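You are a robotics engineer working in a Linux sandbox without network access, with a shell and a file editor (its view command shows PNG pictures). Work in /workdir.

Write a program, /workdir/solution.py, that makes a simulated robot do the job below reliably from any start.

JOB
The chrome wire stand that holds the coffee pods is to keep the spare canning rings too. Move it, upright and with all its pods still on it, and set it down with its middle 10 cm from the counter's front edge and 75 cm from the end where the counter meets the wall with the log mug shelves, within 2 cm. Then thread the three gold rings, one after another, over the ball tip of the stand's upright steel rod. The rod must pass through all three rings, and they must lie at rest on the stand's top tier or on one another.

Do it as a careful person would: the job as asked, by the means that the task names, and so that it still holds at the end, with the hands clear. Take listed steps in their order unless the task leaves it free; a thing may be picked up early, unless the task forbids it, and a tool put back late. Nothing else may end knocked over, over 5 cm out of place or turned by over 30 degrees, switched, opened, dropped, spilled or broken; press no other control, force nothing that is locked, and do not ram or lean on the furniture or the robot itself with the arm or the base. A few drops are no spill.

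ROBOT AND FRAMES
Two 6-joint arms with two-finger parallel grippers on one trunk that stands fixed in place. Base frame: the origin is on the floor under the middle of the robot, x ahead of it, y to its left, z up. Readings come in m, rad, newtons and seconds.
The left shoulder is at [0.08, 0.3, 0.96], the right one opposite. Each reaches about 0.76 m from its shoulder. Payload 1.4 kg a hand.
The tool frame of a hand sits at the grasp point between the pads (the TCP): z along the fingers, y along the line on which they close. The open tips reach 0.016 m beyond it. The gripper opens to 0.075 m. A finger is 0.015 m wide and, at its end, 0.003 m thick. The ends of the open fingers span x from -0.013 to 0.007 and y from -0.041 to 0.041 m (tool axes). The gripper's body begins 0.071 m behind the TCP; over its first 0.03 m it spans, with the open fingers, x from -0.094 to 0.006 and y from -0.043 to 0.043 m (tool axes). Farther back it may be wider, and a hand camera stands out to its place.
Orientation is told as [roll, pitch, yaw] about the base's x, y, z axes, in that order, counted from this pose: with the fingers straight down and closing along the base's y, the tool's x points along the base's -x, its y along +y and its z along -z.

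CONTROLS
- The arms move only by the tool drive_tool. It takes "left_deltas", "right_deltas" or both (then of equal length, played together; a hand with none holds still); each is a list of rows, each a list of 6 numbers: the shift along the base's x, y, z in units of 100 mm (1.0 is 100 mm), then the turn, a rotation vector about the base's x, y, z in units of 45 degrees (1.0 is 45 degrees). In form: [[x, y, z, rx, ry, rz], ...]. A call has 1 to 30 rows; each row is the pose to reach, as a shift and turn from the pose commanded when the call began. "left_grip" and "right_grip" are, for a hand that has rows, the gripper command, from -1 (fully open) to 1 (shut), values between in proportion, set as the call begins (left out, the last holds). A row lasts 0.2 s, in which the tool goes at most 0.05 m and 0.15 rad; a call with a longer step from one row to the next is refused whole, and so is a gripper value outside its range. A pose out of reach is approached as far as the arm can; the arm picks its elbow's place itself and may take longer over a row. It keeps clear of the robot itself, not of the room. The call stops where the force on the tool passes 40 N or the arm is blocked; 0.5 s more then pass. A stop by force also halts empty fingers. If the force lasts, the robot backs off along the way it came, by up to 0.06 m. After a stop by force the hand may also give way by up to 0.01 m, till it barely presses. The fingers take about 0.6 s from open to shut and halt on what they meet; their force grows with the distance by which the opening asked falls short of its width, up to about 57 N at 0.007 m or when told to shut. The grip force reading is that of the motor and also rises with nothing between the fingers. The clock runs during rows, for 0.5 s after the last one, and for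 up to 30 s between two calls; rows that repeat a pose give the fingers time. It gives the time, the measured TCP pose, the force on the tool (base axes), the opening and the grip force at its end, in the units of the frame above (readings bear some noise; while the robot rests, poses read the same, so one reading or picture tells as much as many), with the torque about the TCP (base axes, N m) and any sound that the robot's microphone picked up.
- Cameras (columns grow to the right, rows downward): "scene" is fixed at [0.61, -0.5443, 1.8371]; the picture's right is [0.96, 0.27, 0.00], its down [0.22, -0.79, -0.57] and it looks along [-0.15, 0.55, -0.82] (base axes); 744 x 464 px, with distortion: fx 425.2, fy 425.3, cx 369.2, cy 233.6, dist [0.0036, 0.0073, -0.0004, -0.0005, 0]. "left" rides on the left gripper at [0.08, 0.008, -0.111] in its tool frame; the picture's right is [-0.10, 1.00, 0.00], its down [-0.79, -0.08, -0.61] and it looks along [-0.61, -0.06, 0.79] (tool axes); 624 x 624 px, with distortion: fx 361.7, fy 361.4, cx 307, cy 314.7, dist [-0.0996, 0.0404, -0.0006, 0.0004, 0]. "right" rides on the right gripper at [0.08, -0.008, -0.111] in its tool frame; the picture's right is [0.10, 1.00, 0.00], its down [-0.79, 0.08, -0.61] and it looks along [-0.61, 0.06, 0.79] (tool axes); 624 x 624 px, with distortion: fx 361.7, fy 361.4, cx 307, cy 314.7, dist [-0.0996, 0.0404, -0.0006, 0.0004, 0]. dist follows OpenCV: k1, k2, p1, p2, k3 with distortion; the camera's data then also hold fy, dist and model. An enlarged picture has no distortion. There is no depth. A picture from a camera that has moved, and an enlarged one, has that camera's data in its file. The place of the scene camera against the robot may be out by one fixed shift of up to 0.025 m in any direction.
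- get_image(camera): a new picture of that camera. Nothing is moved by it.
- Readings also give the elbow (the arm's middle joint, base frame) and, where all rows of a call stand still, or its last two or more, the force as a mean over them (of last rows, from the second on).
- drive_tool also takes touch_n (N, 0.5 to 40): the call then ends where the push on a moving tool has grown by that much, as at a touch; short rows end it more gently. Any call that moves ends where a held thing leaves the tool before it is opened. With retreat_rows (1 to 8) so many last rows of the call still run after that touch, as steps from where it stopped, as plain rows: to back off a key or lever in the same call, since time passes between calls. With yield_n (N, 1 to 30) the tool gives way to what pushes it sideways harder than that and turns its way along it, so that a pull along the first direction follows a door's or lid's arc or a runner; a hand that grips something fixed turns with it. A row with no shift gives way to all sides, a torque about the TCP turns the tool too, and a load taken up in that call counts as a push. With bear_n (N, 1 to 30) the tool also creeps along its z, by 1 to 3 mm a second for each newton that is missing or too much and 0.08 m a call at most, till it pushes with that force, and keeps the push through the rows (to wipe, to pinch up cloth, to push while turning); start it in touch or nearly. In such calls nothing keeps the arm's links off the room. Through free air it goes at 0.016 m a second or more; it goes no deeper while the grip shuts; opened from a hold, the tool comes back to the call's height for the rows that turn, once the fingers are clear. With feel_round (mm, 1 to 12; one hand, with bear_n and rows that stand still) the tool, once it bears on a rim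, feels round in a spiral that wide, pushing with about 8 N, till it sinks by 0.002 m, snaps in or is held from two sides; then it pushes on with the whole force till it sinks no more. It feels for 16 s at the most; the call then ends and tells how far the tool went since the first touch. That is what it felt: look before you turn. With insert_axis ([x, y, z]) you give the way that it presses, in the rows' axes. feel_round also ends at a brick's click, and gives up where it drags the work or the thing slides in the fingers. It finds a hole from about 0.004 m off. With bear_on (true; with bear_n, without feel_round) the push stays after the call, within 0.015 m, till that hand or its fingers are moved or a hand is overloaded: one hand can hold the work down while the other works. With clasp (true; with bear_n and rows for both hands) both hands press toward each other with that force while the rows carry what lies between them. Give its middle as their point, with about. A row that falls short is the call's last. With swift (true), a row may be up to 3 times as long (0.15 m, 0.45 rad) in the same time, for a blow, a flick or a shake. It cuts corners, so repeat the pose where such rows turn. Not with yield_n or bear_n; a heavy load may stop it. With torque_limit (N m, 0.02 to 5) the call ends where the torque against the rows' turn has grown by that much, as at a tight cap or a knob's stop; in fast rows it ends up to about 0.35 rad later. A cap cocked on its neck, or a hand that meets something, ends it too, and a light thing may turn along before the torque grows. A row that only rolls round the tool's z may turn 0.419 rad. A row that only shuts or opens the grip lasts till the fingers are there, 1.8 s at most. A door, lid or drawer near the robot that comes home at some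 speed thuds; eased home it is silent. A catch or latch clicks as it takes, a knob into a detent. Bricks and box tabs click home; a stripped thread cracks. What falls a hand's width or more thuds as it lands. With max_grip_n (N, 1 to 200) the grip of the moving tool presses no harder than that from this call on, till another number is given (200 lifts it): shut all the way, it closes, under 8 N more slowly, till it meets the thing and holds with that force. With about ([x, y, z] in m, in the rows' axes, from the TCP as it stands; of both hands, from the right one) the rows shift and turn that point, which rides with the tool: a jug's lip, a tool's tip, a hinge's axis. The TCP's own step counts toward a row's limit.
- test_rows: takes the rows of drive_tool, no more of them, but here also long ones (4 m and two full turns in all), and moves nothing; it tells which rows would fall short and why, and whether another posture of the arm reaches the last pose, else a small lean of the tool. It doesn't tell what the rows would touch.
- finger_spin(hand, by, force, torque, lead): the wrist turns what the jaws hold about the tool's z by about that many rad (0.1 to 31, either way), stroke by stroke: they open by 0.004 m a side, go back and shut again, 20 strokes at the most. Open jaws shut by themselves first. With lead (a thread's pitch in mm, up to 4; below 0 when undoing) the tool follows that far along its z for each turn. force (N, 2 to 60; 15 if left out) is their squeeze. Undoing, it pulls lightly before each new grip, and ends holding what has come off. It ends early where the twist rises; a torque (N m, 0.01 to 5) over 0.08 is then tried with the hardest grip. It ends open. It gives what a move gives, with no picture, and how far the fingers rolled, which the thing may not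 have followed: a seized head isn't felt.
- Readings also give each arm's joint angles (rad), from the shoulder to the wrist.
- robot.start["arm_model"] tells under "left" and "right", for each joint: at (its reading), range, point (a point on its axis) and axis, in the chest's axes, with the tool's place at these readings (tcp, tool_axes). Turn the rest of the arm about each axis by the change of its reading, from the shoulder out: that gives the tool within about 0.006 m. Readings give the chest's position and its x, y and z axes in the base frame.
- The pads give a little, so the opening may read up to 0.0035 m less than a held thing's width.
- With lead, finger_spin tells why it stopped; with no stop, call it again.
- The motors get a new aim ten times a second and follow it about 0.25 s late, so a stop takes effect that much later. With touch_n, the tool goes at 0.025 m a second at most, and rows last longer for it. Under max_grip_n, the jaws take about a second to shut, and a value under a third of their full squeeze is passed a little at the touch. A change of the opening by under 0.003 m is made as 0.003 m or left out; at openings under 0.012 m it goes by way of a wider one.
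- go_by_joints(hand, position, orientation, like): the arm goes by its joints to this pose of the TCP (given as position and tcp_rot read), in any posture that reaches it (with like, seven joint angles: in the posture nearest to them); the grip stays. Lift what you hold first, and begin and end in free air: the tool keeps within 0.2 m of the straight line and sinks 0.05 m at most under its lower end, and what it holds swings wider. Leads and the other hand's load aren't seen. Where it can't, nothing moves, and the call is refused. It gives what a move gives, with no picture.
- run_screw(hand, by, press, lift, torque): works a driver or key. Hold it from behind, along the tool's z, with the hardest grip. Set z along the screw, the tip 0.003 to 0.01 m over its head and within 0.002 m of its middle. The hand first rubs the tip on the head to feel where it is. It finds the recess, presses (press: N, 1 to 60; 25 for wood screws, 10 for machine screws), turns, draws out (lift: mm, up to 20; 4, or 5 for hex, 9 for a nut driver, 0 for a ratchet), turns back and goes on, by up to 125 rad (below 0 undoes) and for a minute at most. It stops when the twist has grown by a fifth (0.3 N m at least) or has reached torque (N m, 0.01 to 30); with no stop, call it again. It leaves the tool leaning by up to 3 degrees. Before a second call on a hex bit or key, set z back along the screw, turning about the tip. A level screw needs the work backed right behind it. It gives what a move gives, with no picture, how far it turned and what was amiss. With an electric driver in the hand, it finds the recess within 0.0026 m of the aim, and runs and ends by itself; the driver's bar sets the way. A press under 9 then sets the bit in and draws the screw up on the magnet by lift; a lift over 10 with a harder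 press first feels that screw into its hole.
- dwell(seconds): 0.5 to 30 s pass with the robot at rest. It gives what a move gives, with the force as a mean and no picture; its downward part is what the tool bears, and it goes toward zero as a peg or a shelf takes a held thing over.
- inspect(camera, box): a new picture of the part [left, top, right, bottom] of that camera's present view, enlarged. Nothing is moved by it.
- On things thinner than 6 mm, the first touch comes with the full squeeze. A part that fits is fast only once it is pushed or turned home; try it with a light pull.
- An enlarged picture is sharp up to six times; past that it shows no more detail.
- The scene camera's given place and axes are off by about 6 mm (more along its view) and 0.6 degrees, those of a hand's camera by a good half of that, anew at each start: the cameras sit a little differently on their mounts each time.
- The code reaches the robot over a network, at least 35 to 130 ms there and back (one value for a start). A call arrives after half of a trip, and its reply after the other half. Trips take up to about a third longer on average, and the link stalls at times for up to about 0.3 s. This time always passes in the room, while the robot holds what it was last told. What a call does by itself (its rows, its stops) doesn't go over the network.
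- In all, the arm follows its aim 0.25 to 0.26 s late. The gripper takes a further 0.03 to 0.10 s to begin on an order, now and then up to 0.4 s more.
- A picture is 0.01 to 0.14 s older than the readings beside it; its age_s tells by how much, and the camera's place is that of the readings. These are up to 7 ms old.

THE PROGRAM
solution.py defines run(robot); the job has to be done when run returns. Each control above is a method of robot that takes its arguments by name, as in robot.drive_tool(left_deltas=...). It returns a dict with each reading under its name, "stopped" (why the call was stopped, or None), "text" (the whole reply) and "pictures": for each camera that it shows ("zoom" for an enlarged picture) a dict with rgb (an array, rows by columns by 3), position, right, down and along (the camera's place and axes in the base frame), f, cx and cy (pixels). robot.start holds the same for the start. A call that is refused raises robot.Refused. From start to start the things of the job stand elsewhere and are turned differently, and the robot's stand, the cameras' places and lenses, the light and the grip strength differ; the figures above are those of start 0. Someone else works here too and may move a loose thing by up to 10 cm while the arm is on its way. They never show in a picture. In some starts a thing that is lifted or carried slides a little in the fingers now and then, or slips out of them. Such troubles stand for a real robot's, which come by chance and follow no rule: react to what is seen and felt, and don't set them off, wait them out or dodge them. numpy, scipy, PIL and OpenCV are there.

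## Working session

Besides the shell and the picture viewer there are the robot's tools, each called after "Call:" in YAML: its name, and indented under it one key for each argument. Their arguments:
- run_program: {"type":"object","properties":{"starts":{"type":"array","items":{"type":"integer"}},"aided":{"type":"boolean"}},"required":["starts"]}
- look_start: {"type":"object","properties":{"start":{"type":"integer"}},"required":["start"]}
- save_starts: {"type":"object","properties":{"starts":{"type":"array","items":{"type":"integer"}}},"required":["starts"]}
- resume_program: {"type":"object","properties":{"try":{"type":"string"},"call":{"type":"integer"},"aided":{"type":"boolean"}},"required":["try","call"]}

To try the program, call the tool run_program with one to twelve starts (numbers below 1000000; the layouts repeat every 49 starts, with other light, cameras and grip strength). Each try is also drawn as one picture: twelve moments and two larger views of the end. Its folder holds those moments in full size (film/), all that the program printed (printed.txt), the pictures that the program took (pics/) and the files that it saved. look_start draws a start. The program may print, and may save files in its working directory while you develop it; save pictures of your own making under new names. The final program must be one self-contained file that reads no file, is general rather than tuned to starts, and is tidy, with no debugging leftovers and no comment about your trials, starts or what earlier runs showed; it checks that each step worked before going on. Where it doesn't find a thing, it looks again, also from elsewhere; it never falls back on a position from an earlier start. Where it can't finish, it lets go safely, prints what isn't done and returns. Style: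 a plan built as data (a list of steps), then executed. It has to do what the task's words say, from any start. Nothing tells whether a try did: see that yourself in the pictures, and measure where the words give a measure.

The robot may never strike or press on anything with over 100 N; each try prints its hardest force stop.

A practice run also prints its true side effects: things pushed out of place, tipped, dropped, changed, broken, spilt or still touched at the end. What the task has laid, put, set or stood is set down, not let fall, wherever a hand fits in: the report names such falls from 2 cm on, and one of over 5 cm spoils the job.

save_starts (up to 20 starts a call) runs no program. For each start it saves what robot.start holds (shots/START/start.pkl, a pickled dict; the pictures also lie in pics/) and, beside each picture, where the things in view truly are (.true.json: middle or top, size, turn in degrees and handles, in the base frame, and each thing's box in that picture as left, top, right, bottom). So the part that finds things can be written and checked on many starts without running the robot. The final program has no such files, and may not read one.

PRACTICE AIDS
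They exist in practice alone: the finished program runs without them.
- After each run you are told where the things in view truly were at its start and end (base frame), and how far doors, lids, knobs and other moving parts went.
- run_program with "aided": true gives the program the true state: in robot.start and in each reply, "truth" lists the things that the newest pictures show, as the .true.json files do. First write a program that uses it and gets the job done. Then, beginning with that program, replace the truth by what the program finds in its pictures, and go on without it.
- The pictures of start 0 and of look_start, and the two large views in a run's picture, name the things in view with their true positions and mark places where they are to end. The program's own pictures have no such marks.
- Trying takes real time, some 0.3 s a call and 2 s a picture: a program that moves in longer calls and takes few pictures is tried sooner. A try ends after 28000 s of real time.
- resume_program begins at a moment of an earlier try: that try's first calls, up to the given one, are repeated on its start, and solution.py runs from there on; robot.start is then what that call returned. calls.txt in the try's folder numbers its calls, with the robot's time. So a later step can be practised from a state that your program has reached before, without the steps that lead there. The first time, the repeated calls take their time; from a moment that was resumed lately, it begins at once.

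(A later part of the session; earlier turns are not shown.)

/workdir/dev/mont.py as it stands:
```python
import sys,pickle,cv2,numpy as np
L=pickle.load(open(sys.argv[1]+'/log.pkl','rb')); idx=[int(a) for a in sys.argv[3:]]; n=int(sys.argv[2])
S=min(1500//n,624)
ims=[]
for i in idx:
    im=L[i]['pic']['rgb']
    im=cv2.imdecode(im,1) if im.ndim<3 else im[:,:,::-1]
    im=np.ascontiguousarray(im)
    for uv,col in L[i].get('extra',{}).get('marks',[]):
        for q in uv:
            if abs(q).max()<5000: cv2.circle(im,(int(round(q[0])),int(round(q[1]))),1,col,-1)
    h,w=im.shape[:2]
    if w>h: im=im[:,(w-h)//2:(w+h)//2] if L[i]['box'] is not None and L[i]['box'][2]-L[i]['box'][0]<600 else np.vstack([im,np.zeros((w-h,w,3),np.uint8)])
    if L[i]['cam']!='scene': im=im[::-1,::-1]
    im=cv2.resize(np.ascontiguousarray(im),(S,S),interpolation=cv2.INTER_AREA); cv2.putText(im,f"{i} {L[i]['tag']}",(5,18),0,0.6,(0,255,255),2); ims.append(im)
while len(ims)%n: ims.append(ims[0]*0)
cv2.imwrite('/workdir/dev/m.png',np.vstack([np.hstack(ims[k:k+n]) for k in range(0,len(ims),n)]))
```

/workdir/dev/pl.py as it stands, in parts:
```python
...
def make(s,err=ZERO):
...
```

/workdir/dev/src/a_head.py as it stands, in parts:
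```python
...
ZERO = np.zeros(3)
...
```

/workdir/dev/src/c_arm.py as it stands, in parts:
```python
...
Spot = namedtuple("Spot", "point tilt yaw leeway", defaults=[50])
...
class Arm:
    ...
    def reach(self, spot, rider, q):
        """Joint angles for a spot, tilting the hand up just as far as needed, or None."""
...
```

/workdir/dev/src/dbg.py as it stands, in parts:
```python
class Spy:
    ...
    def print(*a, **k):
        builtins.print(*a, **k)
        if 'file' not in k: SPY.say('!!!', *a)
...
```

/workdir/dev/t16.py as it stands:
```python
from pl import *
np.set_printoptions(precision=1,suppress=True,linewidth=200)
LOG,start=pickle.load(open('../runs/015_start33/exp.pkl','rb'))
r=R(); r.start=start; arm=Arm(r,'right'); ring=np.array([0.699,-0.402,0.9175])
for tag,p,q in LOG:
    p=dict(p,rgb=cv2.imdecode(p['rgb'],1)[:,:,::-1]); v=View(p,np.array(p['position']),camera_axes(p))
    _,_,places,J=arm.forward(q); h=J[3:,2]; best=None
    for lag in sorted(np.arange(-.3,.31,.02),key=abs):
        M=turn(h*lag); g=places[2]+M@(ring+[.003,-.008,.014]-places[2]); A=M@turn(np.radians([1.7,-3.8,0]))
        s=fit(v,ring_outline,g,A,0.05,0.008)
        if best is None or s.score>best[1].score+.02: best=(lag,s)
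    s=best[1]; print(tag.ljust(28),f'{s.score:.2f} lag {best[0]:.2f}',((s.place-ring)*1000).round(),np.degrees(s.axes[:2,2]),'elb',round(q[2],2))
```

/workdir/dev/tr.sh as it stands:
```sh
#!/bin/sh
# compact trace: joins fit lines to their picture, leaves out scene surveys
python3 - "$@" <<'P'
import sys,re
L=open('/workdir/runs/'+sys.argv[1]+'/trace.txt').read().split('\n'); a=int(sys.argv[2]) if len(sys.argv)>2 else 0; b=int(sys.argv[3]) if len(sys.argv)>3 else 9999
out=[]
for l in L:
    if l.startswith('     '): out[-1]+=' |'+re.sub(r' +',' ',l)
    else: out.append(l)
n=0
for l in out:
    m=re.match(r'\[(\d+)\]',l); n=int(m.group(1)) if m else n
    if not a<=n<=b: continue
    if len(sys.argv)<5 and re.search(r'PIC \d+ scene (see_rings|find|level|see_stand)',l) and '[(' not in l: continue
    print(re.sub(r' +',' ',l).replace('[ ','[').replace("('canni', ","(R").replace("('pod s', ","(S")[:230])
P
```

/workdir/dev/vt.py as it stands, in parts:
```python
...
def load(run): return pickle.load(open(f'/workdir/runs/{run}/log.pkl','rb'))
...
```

```bash
cd /workdir/dev; sed -i 's/if best is None or s.score>best\[1\].score+.02/if best is None or s.score>best[1].score+.02 and looks_like_ring(v,s) and s.place[2]<1.02/' t16.py; python3 t16.py; python3 - <<'E'
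import pickle,cv2,numpy as np
LOG,start=pickle.load(open('/workdir/runs/015_start33/exp.pkl','rb'))
cv2.imwrite('/workdir/dev/m.png',np.hstack([cv2.resize(cv2.imdecode(LOG[i][1]['rgb'],1)[::-1,::-1],(600,600)) for i in (3,9)]))
E
```

```text
1.63->1.9 n10 True now       0.67 lag 0.00 [ 7.  1. 24.] [-3.7 -1.3] elb 1.89
   later                     0.67 lag 0.00 [ 7.  0. 24.] [-3.9 -1.6] elb 1.89
1.89->1.2 n4 True now        0.62 lag 0.00 [ 6. -6. 15.] [-4.2 -1.6] elb 1.2
   later                     0.60 lag 0.00 [ 6. -6. 15.] [-4.3 -1.6] elb 1.2
1.20->1.9 n4 True now        0.71 lag 0.00 [ 7.  1. 24.] [-4.  -1.7] elb 1.9
   later                     0.68 lag 0.00 [ 8.  1. 23.] [-4.  -1.6] elb 1.9
1.90->1.2 n8 True now        0.62 lag 0.00 [ 6. -5. 16.] [-4.2 -1.6] elb 1.21
   later                     0.62 lag 0.00 [ 6. -5. 16.] [-4.2 -1.6] elb 1.21
1.21->0.7 n2 True now        0.61 lag 0.00 [ 7. -8. 18.] [-4.5 -1.6] elb 0.73
   later                     0.56 lag 0.00 [ 6. -7. 13.] [-3.9 -1.7] elb 0.71
0.71->1.2 n2 True now        0.60 lag 0.00 [ 5. -5. 13.] [-3.9 -1.6] elb 1.18
   later                     0.59 lag 0.00 [ 6. -6. 16.] [-4.2 -1.6] elb 1.18
1.18->0.7 n4 True now        0.59 lag 0.00 [ 6. -7. 14.] [-3.8 -1.7] elb 0.72
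   later                     0.60 lag 0.00 [ 6. -7. 14.] [-3.8 -1.7] elb 0.71
0.71->1.2 n4 True now        0.59 lag 0.00 [ 5. -6. 17.] [-4.5 -1.6] elb 1.2
   later                     0.60 lag 0.00 [ 5. -6. 17.] [-4.4 -1.6] elb 1.2
1.20->0.9 n1 True now        0.59 lag 0.00 [ 5. -6. 14.] [-3.9 -1.7] elb 0.91
   later                     0.61 lag 0.00 [ 5. -6. 14.] [-3.9 -1.6] elb 0.91
0.91->1.2 n1 True now        0.60 lag 0.00 [ 5. -6. 17.] [-4.4 -1.6] elb 1.17
   later                     0.62 lag 0.00 [ 5. -6. 17.] [-4.4 -1.6] elb 1.17
1.17->0.9 n5 True now        0.59 lag 0.00 [ 6. -6. 14.] [-4.  -1.6] elb 0.91
   later                     0.60 lag 0.00 [ 6. -6. 14.] [-4.  -1.6] elb 0.91
0.91->0.55 n2 True now       0.57 lag 0.00 [11. -8. 25.] [-5.4 -1.6] elb 0.6
   later                     0.58 lag 0.00 [ 7. -7. 14.] [-3.8 -1.6] elb 0.6
0.60->0.9 n2 True now        0.59 lag 0.00 [ 1. -4.  4.] [-2.8 -2. ] elb 0.88
   later                     0.58 lag 0.00 [ 6. -6. 15.] [-4.2 -1.8] elb 0.89
0.89->0.55 n5 True now       0.56 lag 0.00 [ 7. -7. 14.] [-3.9 -1.8] elb 0.57
   later                     0.59 lag 0.00 [ 7. -7. 14.] [-3.9 -1.8] elb 0.57
0.57->0.9 n5 True now        0.63 lag 0.00 [ 5. -7. 15.] [-4.1 -1.6] elb 0.9
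   later                     0.64 lag 0.00 [ 5. -7. 15.] [-4.  -1.7] elb 0.9
0.90->0.45 n10 True now      0.59 lag 0.00 [10. -8. 19.] [-4.3 -1.6] elb 0.48
   later                     0.60 lag 0.00 [10. -7. 15.] [-3.8 -1.7] elb 0.47
0.47->0.9 n10 True now       0.62 lag 0.00 [ 5. -6. 14.] [-4.  -1.6] elb 0.9
   later                     0.62 lag 0.00 [ 5. -6. 15.] [-4.1 -1.7] elb 0.9
0.90->0.45 n20 True now      0.60 lag 0.00 [11. -8. 17.] [-3.9 -1.9] elb 0.46
   later                     0.61 lag 0.00 [11. -8. 16.] [-3.9 -1.9] elb 0.44
0.44->0.9 n20 True now       0.57 lag 0.00 [ 6. -6. 15.] [-4.1 -1.8] elb 0.89
   later                     0.61 lag 0.00 [ 6. -6. 15.] [-4.2 -1.7] elb 0.9
```

View /workdir/dev/m.png

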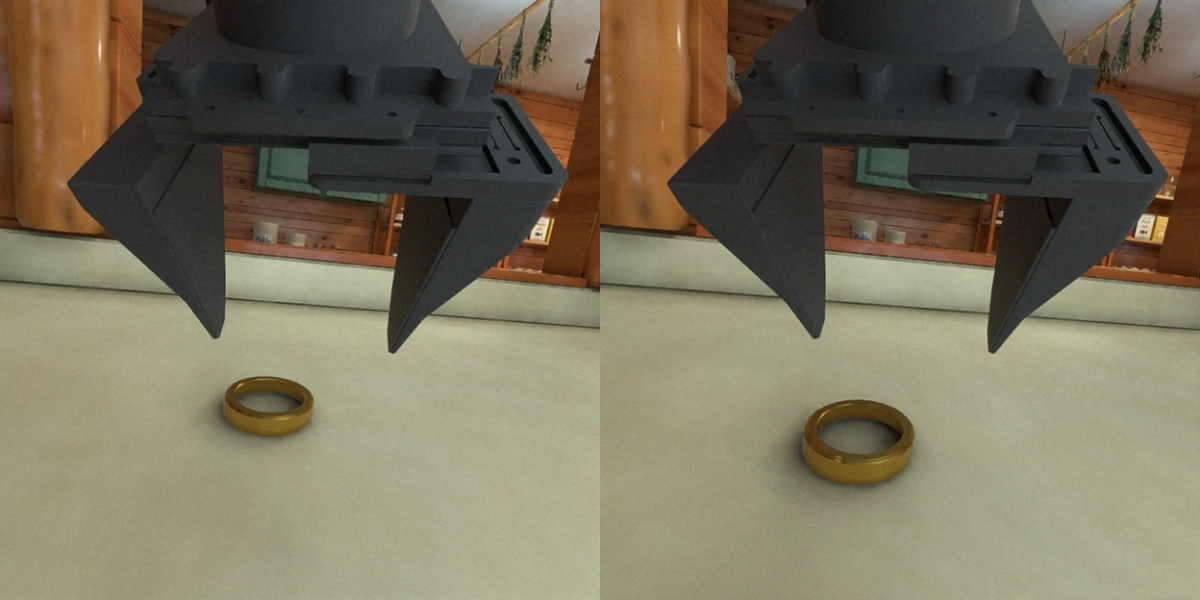

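```bash
cd /workdir/dev; cat > t17.py <<'E'
from pl import *
job,off=make(33); arm=job.right
for z,name in ((0.924,'ring'),(1.10,'seat'),(1.143,'stand'),(1.2,'over')):
  for tilt in ((45,48,50,52,54,60) if name=='ring' else (45,55,65,75) if name!='stand' else (85,90,95)):
    row=[]
    for lim in (0.39,0.45,0.5,0.55,0.6,0.7):
        arm.limits[0,2]=lim-0.05; lo,hi=0.4,0.9; q=arm.q
        for _ in range(12):
            m=(lo+hi)/2; f=arm.reach(Spot(np.array([0.06+m,-.3,z]),tilt,0,0),ZERO,q)
            if f is None: f=arm.reach(Spot(np.array([0.06+m,-.3,z]),tilt,0,0),ZERO,np.array([0,.8,.8,.8,1.57,0]))
            if f is None: hi=m
            else: lo=m; q=f
        row.append(round(lo*1000))
    print(name,tilt,row)
print(arm.pivots)
E
python3 t17.py; cat hand.py | head -40
```

```text
ring 45 [646, 645, 643, 641, 639, 634]
ring 48 [659, 658, 656, 654, 652, 646]
ring 50 [667, 666, 664, 663, 660, 655]
ring 52 [676, 674, 673, 671, 668, 663]
ring 54 [684, 682, 681, 679, 676, 671]
ring 60 [706, 705, 703, 701, 699, 694]
seat 45 [544, 543, 541, 538, 535, 528]
seat 55 [600, 598, 596, 594, 591, 584]
seat 65 [650, 649, 647, 645, 642, 636]
seat 75 [694, 692, 690, 688, 686, 680]
stand 85 [707, 705, 703, 701, 699, 693]
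stand 90 [722, 721, 719, 717, 715, 709]
stand 95 [735, 733, 732, 730, 727, 722]
over 45 [424, 422, 419, 415, 411, 400]
over 55 [498, 495, 493, 490, 486, 477]
over 65 [565, 563, 561, 558, 555, 547]
over 75 [623, 621, 619, 617, 614, 607]
[[ 0.06  -0.3    0.919]
 [ 0.08  -0.3    0.96 ]
 [ 0.199 -0.299  1.196]
 [ 0.441 -0.299  1.125]
 [ 0.481 -0.299  1.052]
 [ 0.442 -0.299  1.016]]
from common import *
L=pickle.load(open('../runs/004_start0/log.pkl','rb'))
SPH=np.array([
 [-0.003,0,0.005,0.012],[-0.013,0,-0.018,0.02],[-0.018,0,-0.05,0.027],[-0.045,0,-0.045,0.022],[-0.075,0,-0.06,0.022],
 [-0.02,0.02,-0.085,0.028],[-0.02,-0.02,-0.085,0.028],[-0.07,0.02,-0.085,0.028],[-0.07,-0.02,-0.085,0.028],
 [-0.044,0,-0.125,0.034],[-0.044,0,-0.166,0.036],[-0.098,0,-0.166,0.042],[-0.044,0,-0.205,0.035],[-0.044,0,-0.24,0.045],
 [0.085,0,-0.118,0.018],[0.05,0,-0.115,0.008],[0.02,0,-0.115,0.008]])
outs=[]
def draw(e,h,err):
    p=e['pic']; st=e['state']; P=np.array(st[h+'_position']); R=Rot.from_euler('xyz',st[h+'_tcp_rot']).as_matrix()@R0
    im=p['rgb'][:,:,::-1].copy()
    for s in SPH:
        X=P+R@s[:3]+err; u=proj(p,X); r=p['f']*s[3]/((X-p['position'])@p['along'])
        cv2.circle(im,tuple(u.astype(int)),int(r),(0,255,255),1)
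    outs.append(im[:462,:744])
err=np.array([.0005,.0017,-.0134])
for i in(4,10,11,12): draw(L[i],'left',err)
for i in(26,32): draw(L[i],'right',err)
cv2.imwrite('m.png',np.vstack([np.hstack(outs[k:k+2]) for k in(0,2,4)]))
```

```bash
cd /workdir; dev/tr.sh 013_start22 160 250
```

```text
[160] t=242.2 lay_ring r n=3 [583 -112 1123] t53 y20 g20.2 F[0 0 0] 
[161] t=246.3 lay_ring r n=17 [536 -130 1165] t53 y20 g20.2 F[8 4 7] 
[162] t=247.9 look_at_stack r n=3 [535 -130 1168] t53 y20 g74.5 F[-2 0 -3] 
[163] t=249.2 look_at_stack r n=3 [471 -181 1177] t45 y16 g74.5 F[7 2 8] 
[164] PIC 95 right sight<orient [(R[0.603, -0.146, 1.101], 0)] | stand 0.59 [618 -168 905] d[2 -7 -5] lean[0.1 0.2] err[17 -21 -5]
[165] PIC 96 right look_at_stack<thread | ring_ 0.66 [617 -161 1095] d[1 1 16] lean[0.1 0.1] err[14 -15 -6]
[166] t=254.4 withdraw r n=16 [259 -301 951] t18 y1 g74.5 F[-2 -1 0] 
[172] t=258.8 search l n=3 [301 301 1038] t27 y-1 g75.0 F[-2 -1 -4] 
[173] t=261.1 search l n=8 [266 154 1140] t28 y-36 g75.0 F[-2 4 -7] 
[179] PIC 107 left find<search 
[180] PIC 108 left see_rings<find | ring_ 0.14 [832 162 933] d[-33 -8 16] lean[2. 0.5] err[232 308 -153]
[181] t=266.7 search l n=7 [314 300 1140] t28 y-1 g75.0 F[-3 -2 -3] 
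[187] PIC 114 left find<search 
[188] t=272.2 search l n=8 [260 298 948] t17 y-2 g75.0 F[-2 -1 -1] 
[189] t=273.7 search r n=4 [299 -302 1039] t28 y0 g74.5 F[-3 -1 -3] 
[190] t=276.1 search r n=9 [264 -157 1140] t27 y35 g74.5 F[2 -2 0] 
[195] PIC 119 right find<search 
[196] t=280.9 search r n=7 [311 -301 1140] t28 y0 g74.5 F[-3 1 -6] 
[200] PIC 123 right find<search 
[201] PIC 124 right see_rings<find | ring_ 0.73 [549 -441 904] d[19 -6 -14] lean[0.5 0.7] err[13 -24 -13]
[202] PIC 125 right see_rings<find | ring_ 0.00 [820 70 918] d[0 0 0] lean[0. 0.] err[220 216 -169]
[203] t=286.6 search r n=8 [259 -301 951] t18 y0 g74.5 F[0 -1 2] 
[204] t=288.9 take_ring r n=3 [259 -301 950] t18 y0 g39.5 F[-1 -1 1] 
[205] t=292.6 take_ring r n=15 [523 -450 986] t48 y-18 g39.5 F[-7 1 -1] 
[206] PIC 126 right sight<take_ring | ring_ 0.70 [548 -437 912] d[0 -3 -6] lean[0.5 0.6] err[12 -20 -5]
[207] t=294.5 take_ring r n=2 [524 -449 964] t48 y-17 g39.5 F[0 0 1] 
[208] t=295.3 take_ring r n=1 [524 -449 963] t48 y-17 g39.5 F[-3 1 0] 
[209] PIC 127 right sight<take_ring | ring_ 0.61 [548 -436 918] d[0 0 0] lean[-0. 0.2] err[12 -19 1]
[210] t=297.5 take_ring r n=5 [522 -450 940] t48 y-17 g39.5 F[-1 0 2] 
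[211] t=298.4 take_ring r n=1 [525 -448 938] t48 y-17 g39.5 F[-5 1 -2] 
[212] t=299.8 take_ring r n=3 [526 -448 938] t48 y-17 g4.3 F[-5 1 0] 
[213] t=301.0 take_ring r n=3 [524 -450 973] t48 y-17 g4.3 F[0 0 -4] 
[214] PIC 128 right see_held_ring<take_ring [(R[0.537, -0.417, 0.952], 1)] | ring_ 0.61 [549 -438 954] d[2 0 1] lean[-0.9 -0.8] err[12 -21 2] | ring_ 0.61 [549 -438 954] d[2 0 1] lean[-0.9 -0.8] err[12 -21 2]
[215] t=306.3 thread r n=19 [680 -317 976] t48 y-2 g4.3 F[-17 0 -4] 
[216] PIC 129 right see_held_ring<thread [(R[0.683, -0.288, 0.956], 0)] | ring_ 0.65 [696 -300 956] d[0 0 0] lean[-0.2 -0.9] err[13 -12 0] | ring_ 0.65 [696 -300 956] d[0 0 0] lean[-0.2 -0.9] err[13 -12 0]
[217] t=313.8 thread r n=28 [600 -182 1224] t67 y10 g4.3 F[3 1 2] 
[218] PIC 130 right see_held_ring<thread [(R[0.601, -0.153, 1.199], 19)] | ring_ 0.46 [612 -164 1207] d[1 0 0] lean[-18.2 -4.8] err[11 -11 8] | ring_ 0.46 [612 -164 1207] d[1 0 0] lean[-18.2 -4.8] err[11 -11 8]
[219] PIC 131 right orient_by_ball<thread | tip_o 0.51 [616 -155 917] d[-1 6 7] lean[0. 0.] err[15 -8 7]
[220] t=318.2 thread r n=10 [604 -176 1221] t68 y10 g4.3 F[3 1 1] 
[221] t=319.1 thread r n=1 [603 -176 1222] t68 y11 g4.3 F[6 2 4] 
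[222] t=319.9 thread r n=1 [603 -176 1219] t67 y11 g4.3 F[-2 0 -3] 
[223] PIC 132 right see_held_ring<thread [(R[0.604, -0.146, 1.195], 19)] | ring_ 0.48 [616 -163 1195] d[0 0 0] lean[-18.3 -4.5] err[12 -17 0] | ring_ 0.47 [616 -163 1195] d[0 0 0] lean[-18.3 -4.5] err[12 -17 0]
[224] PIC 133 right orient_by_ball<thread | tip_o 0.54 [616 -162 909] d[0 0 -1] lean[0. 0.] err[15 -15 -1]
[225] t=325.4 thread r n=16 [605 -175 1151] t56 y11 g4.2 F[0 1 -1] 
[226] PIC 134 right see_held_ring<thread [(R[0.6, -0.145, 1.127], 8)] | ring_ 0.41 [613 -164 1126] d[-3 -1 0] lean[-6.9 -2.4] err[13 -19 -1] | ring_ 0.41 [613 -164 1126] d[-3 -1 0] lean[-6.9 -2.4] err[13 -19 -1]
[227] PIC 135 right sight<orient | stand 0.41 [616 -161 910] d[-1 1 0] lean[0.3 -1.1] err[16 -16 0]
[228] t=330.0 lay_ring r n=12 [612 -178 1142] t55 y11 g4.2 F[4 1 3] 
[229] t=332.4 lay_ring r n=3 [613 -176 1133] t54 y11 g20.2 F[4 0 2] 
[230] t=334.9 lay_ring r n=9 [562 -188 1179] t55 y11 g20.2 F[8 2 7] 
[231] t=336.6 look_at_stack r n=3 [563 -187 1178] t55 y11 g74.6 F[-2 -2 -3] 
[232] t=337.8 look_at_stack r n=3 [473 -182 1178] t44 y16 g74.6 F[2 -1 0] 
[233] PIC 136 right sight<orient [(R[0.608, -0.145, 1.101], 0), (R[0.606, -0.147, 1.116], 0)] | stand 0.54 [617 -161 903] d[0 0 -7] lean[-0.1 0.2] err[16 -14 -7]
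[234] PIC 137 right look_at_stack<thread | ring_ 0.71 [620 -162 1108] d[2 -1 3] lean[0.3 0.2] err[12 -17 7]
[235] t=343.2 withdraw r n=16 [260 -302 952] t18 y0 g74.6 F[0 1 3] 
[241] t=347.8 search l n=3 [301 301 1040] t27 y-1 g75.0 F[1 -2 0] 
[242] t=350.0 search l n=8 [265 155 1140] t28 y-37 g75.0 F[-2 3 -4] 
[246] PIC 146 left find<search 
[247] PIC 147 left see_rings<find | ring_ 0.00 [860 175 918] d[0 0 0] lean[0. 0.] err[260 321 -169]
[248] t=354.9 search l n=7 [314 299 1141] t28 y-1 g75.0 F[-3 0 -6] 
```

```bash
cd /workdir; python3 dev/mont.py runs/013_start22 3 83 95 136 84 96 137
```

```text
(no output)
```

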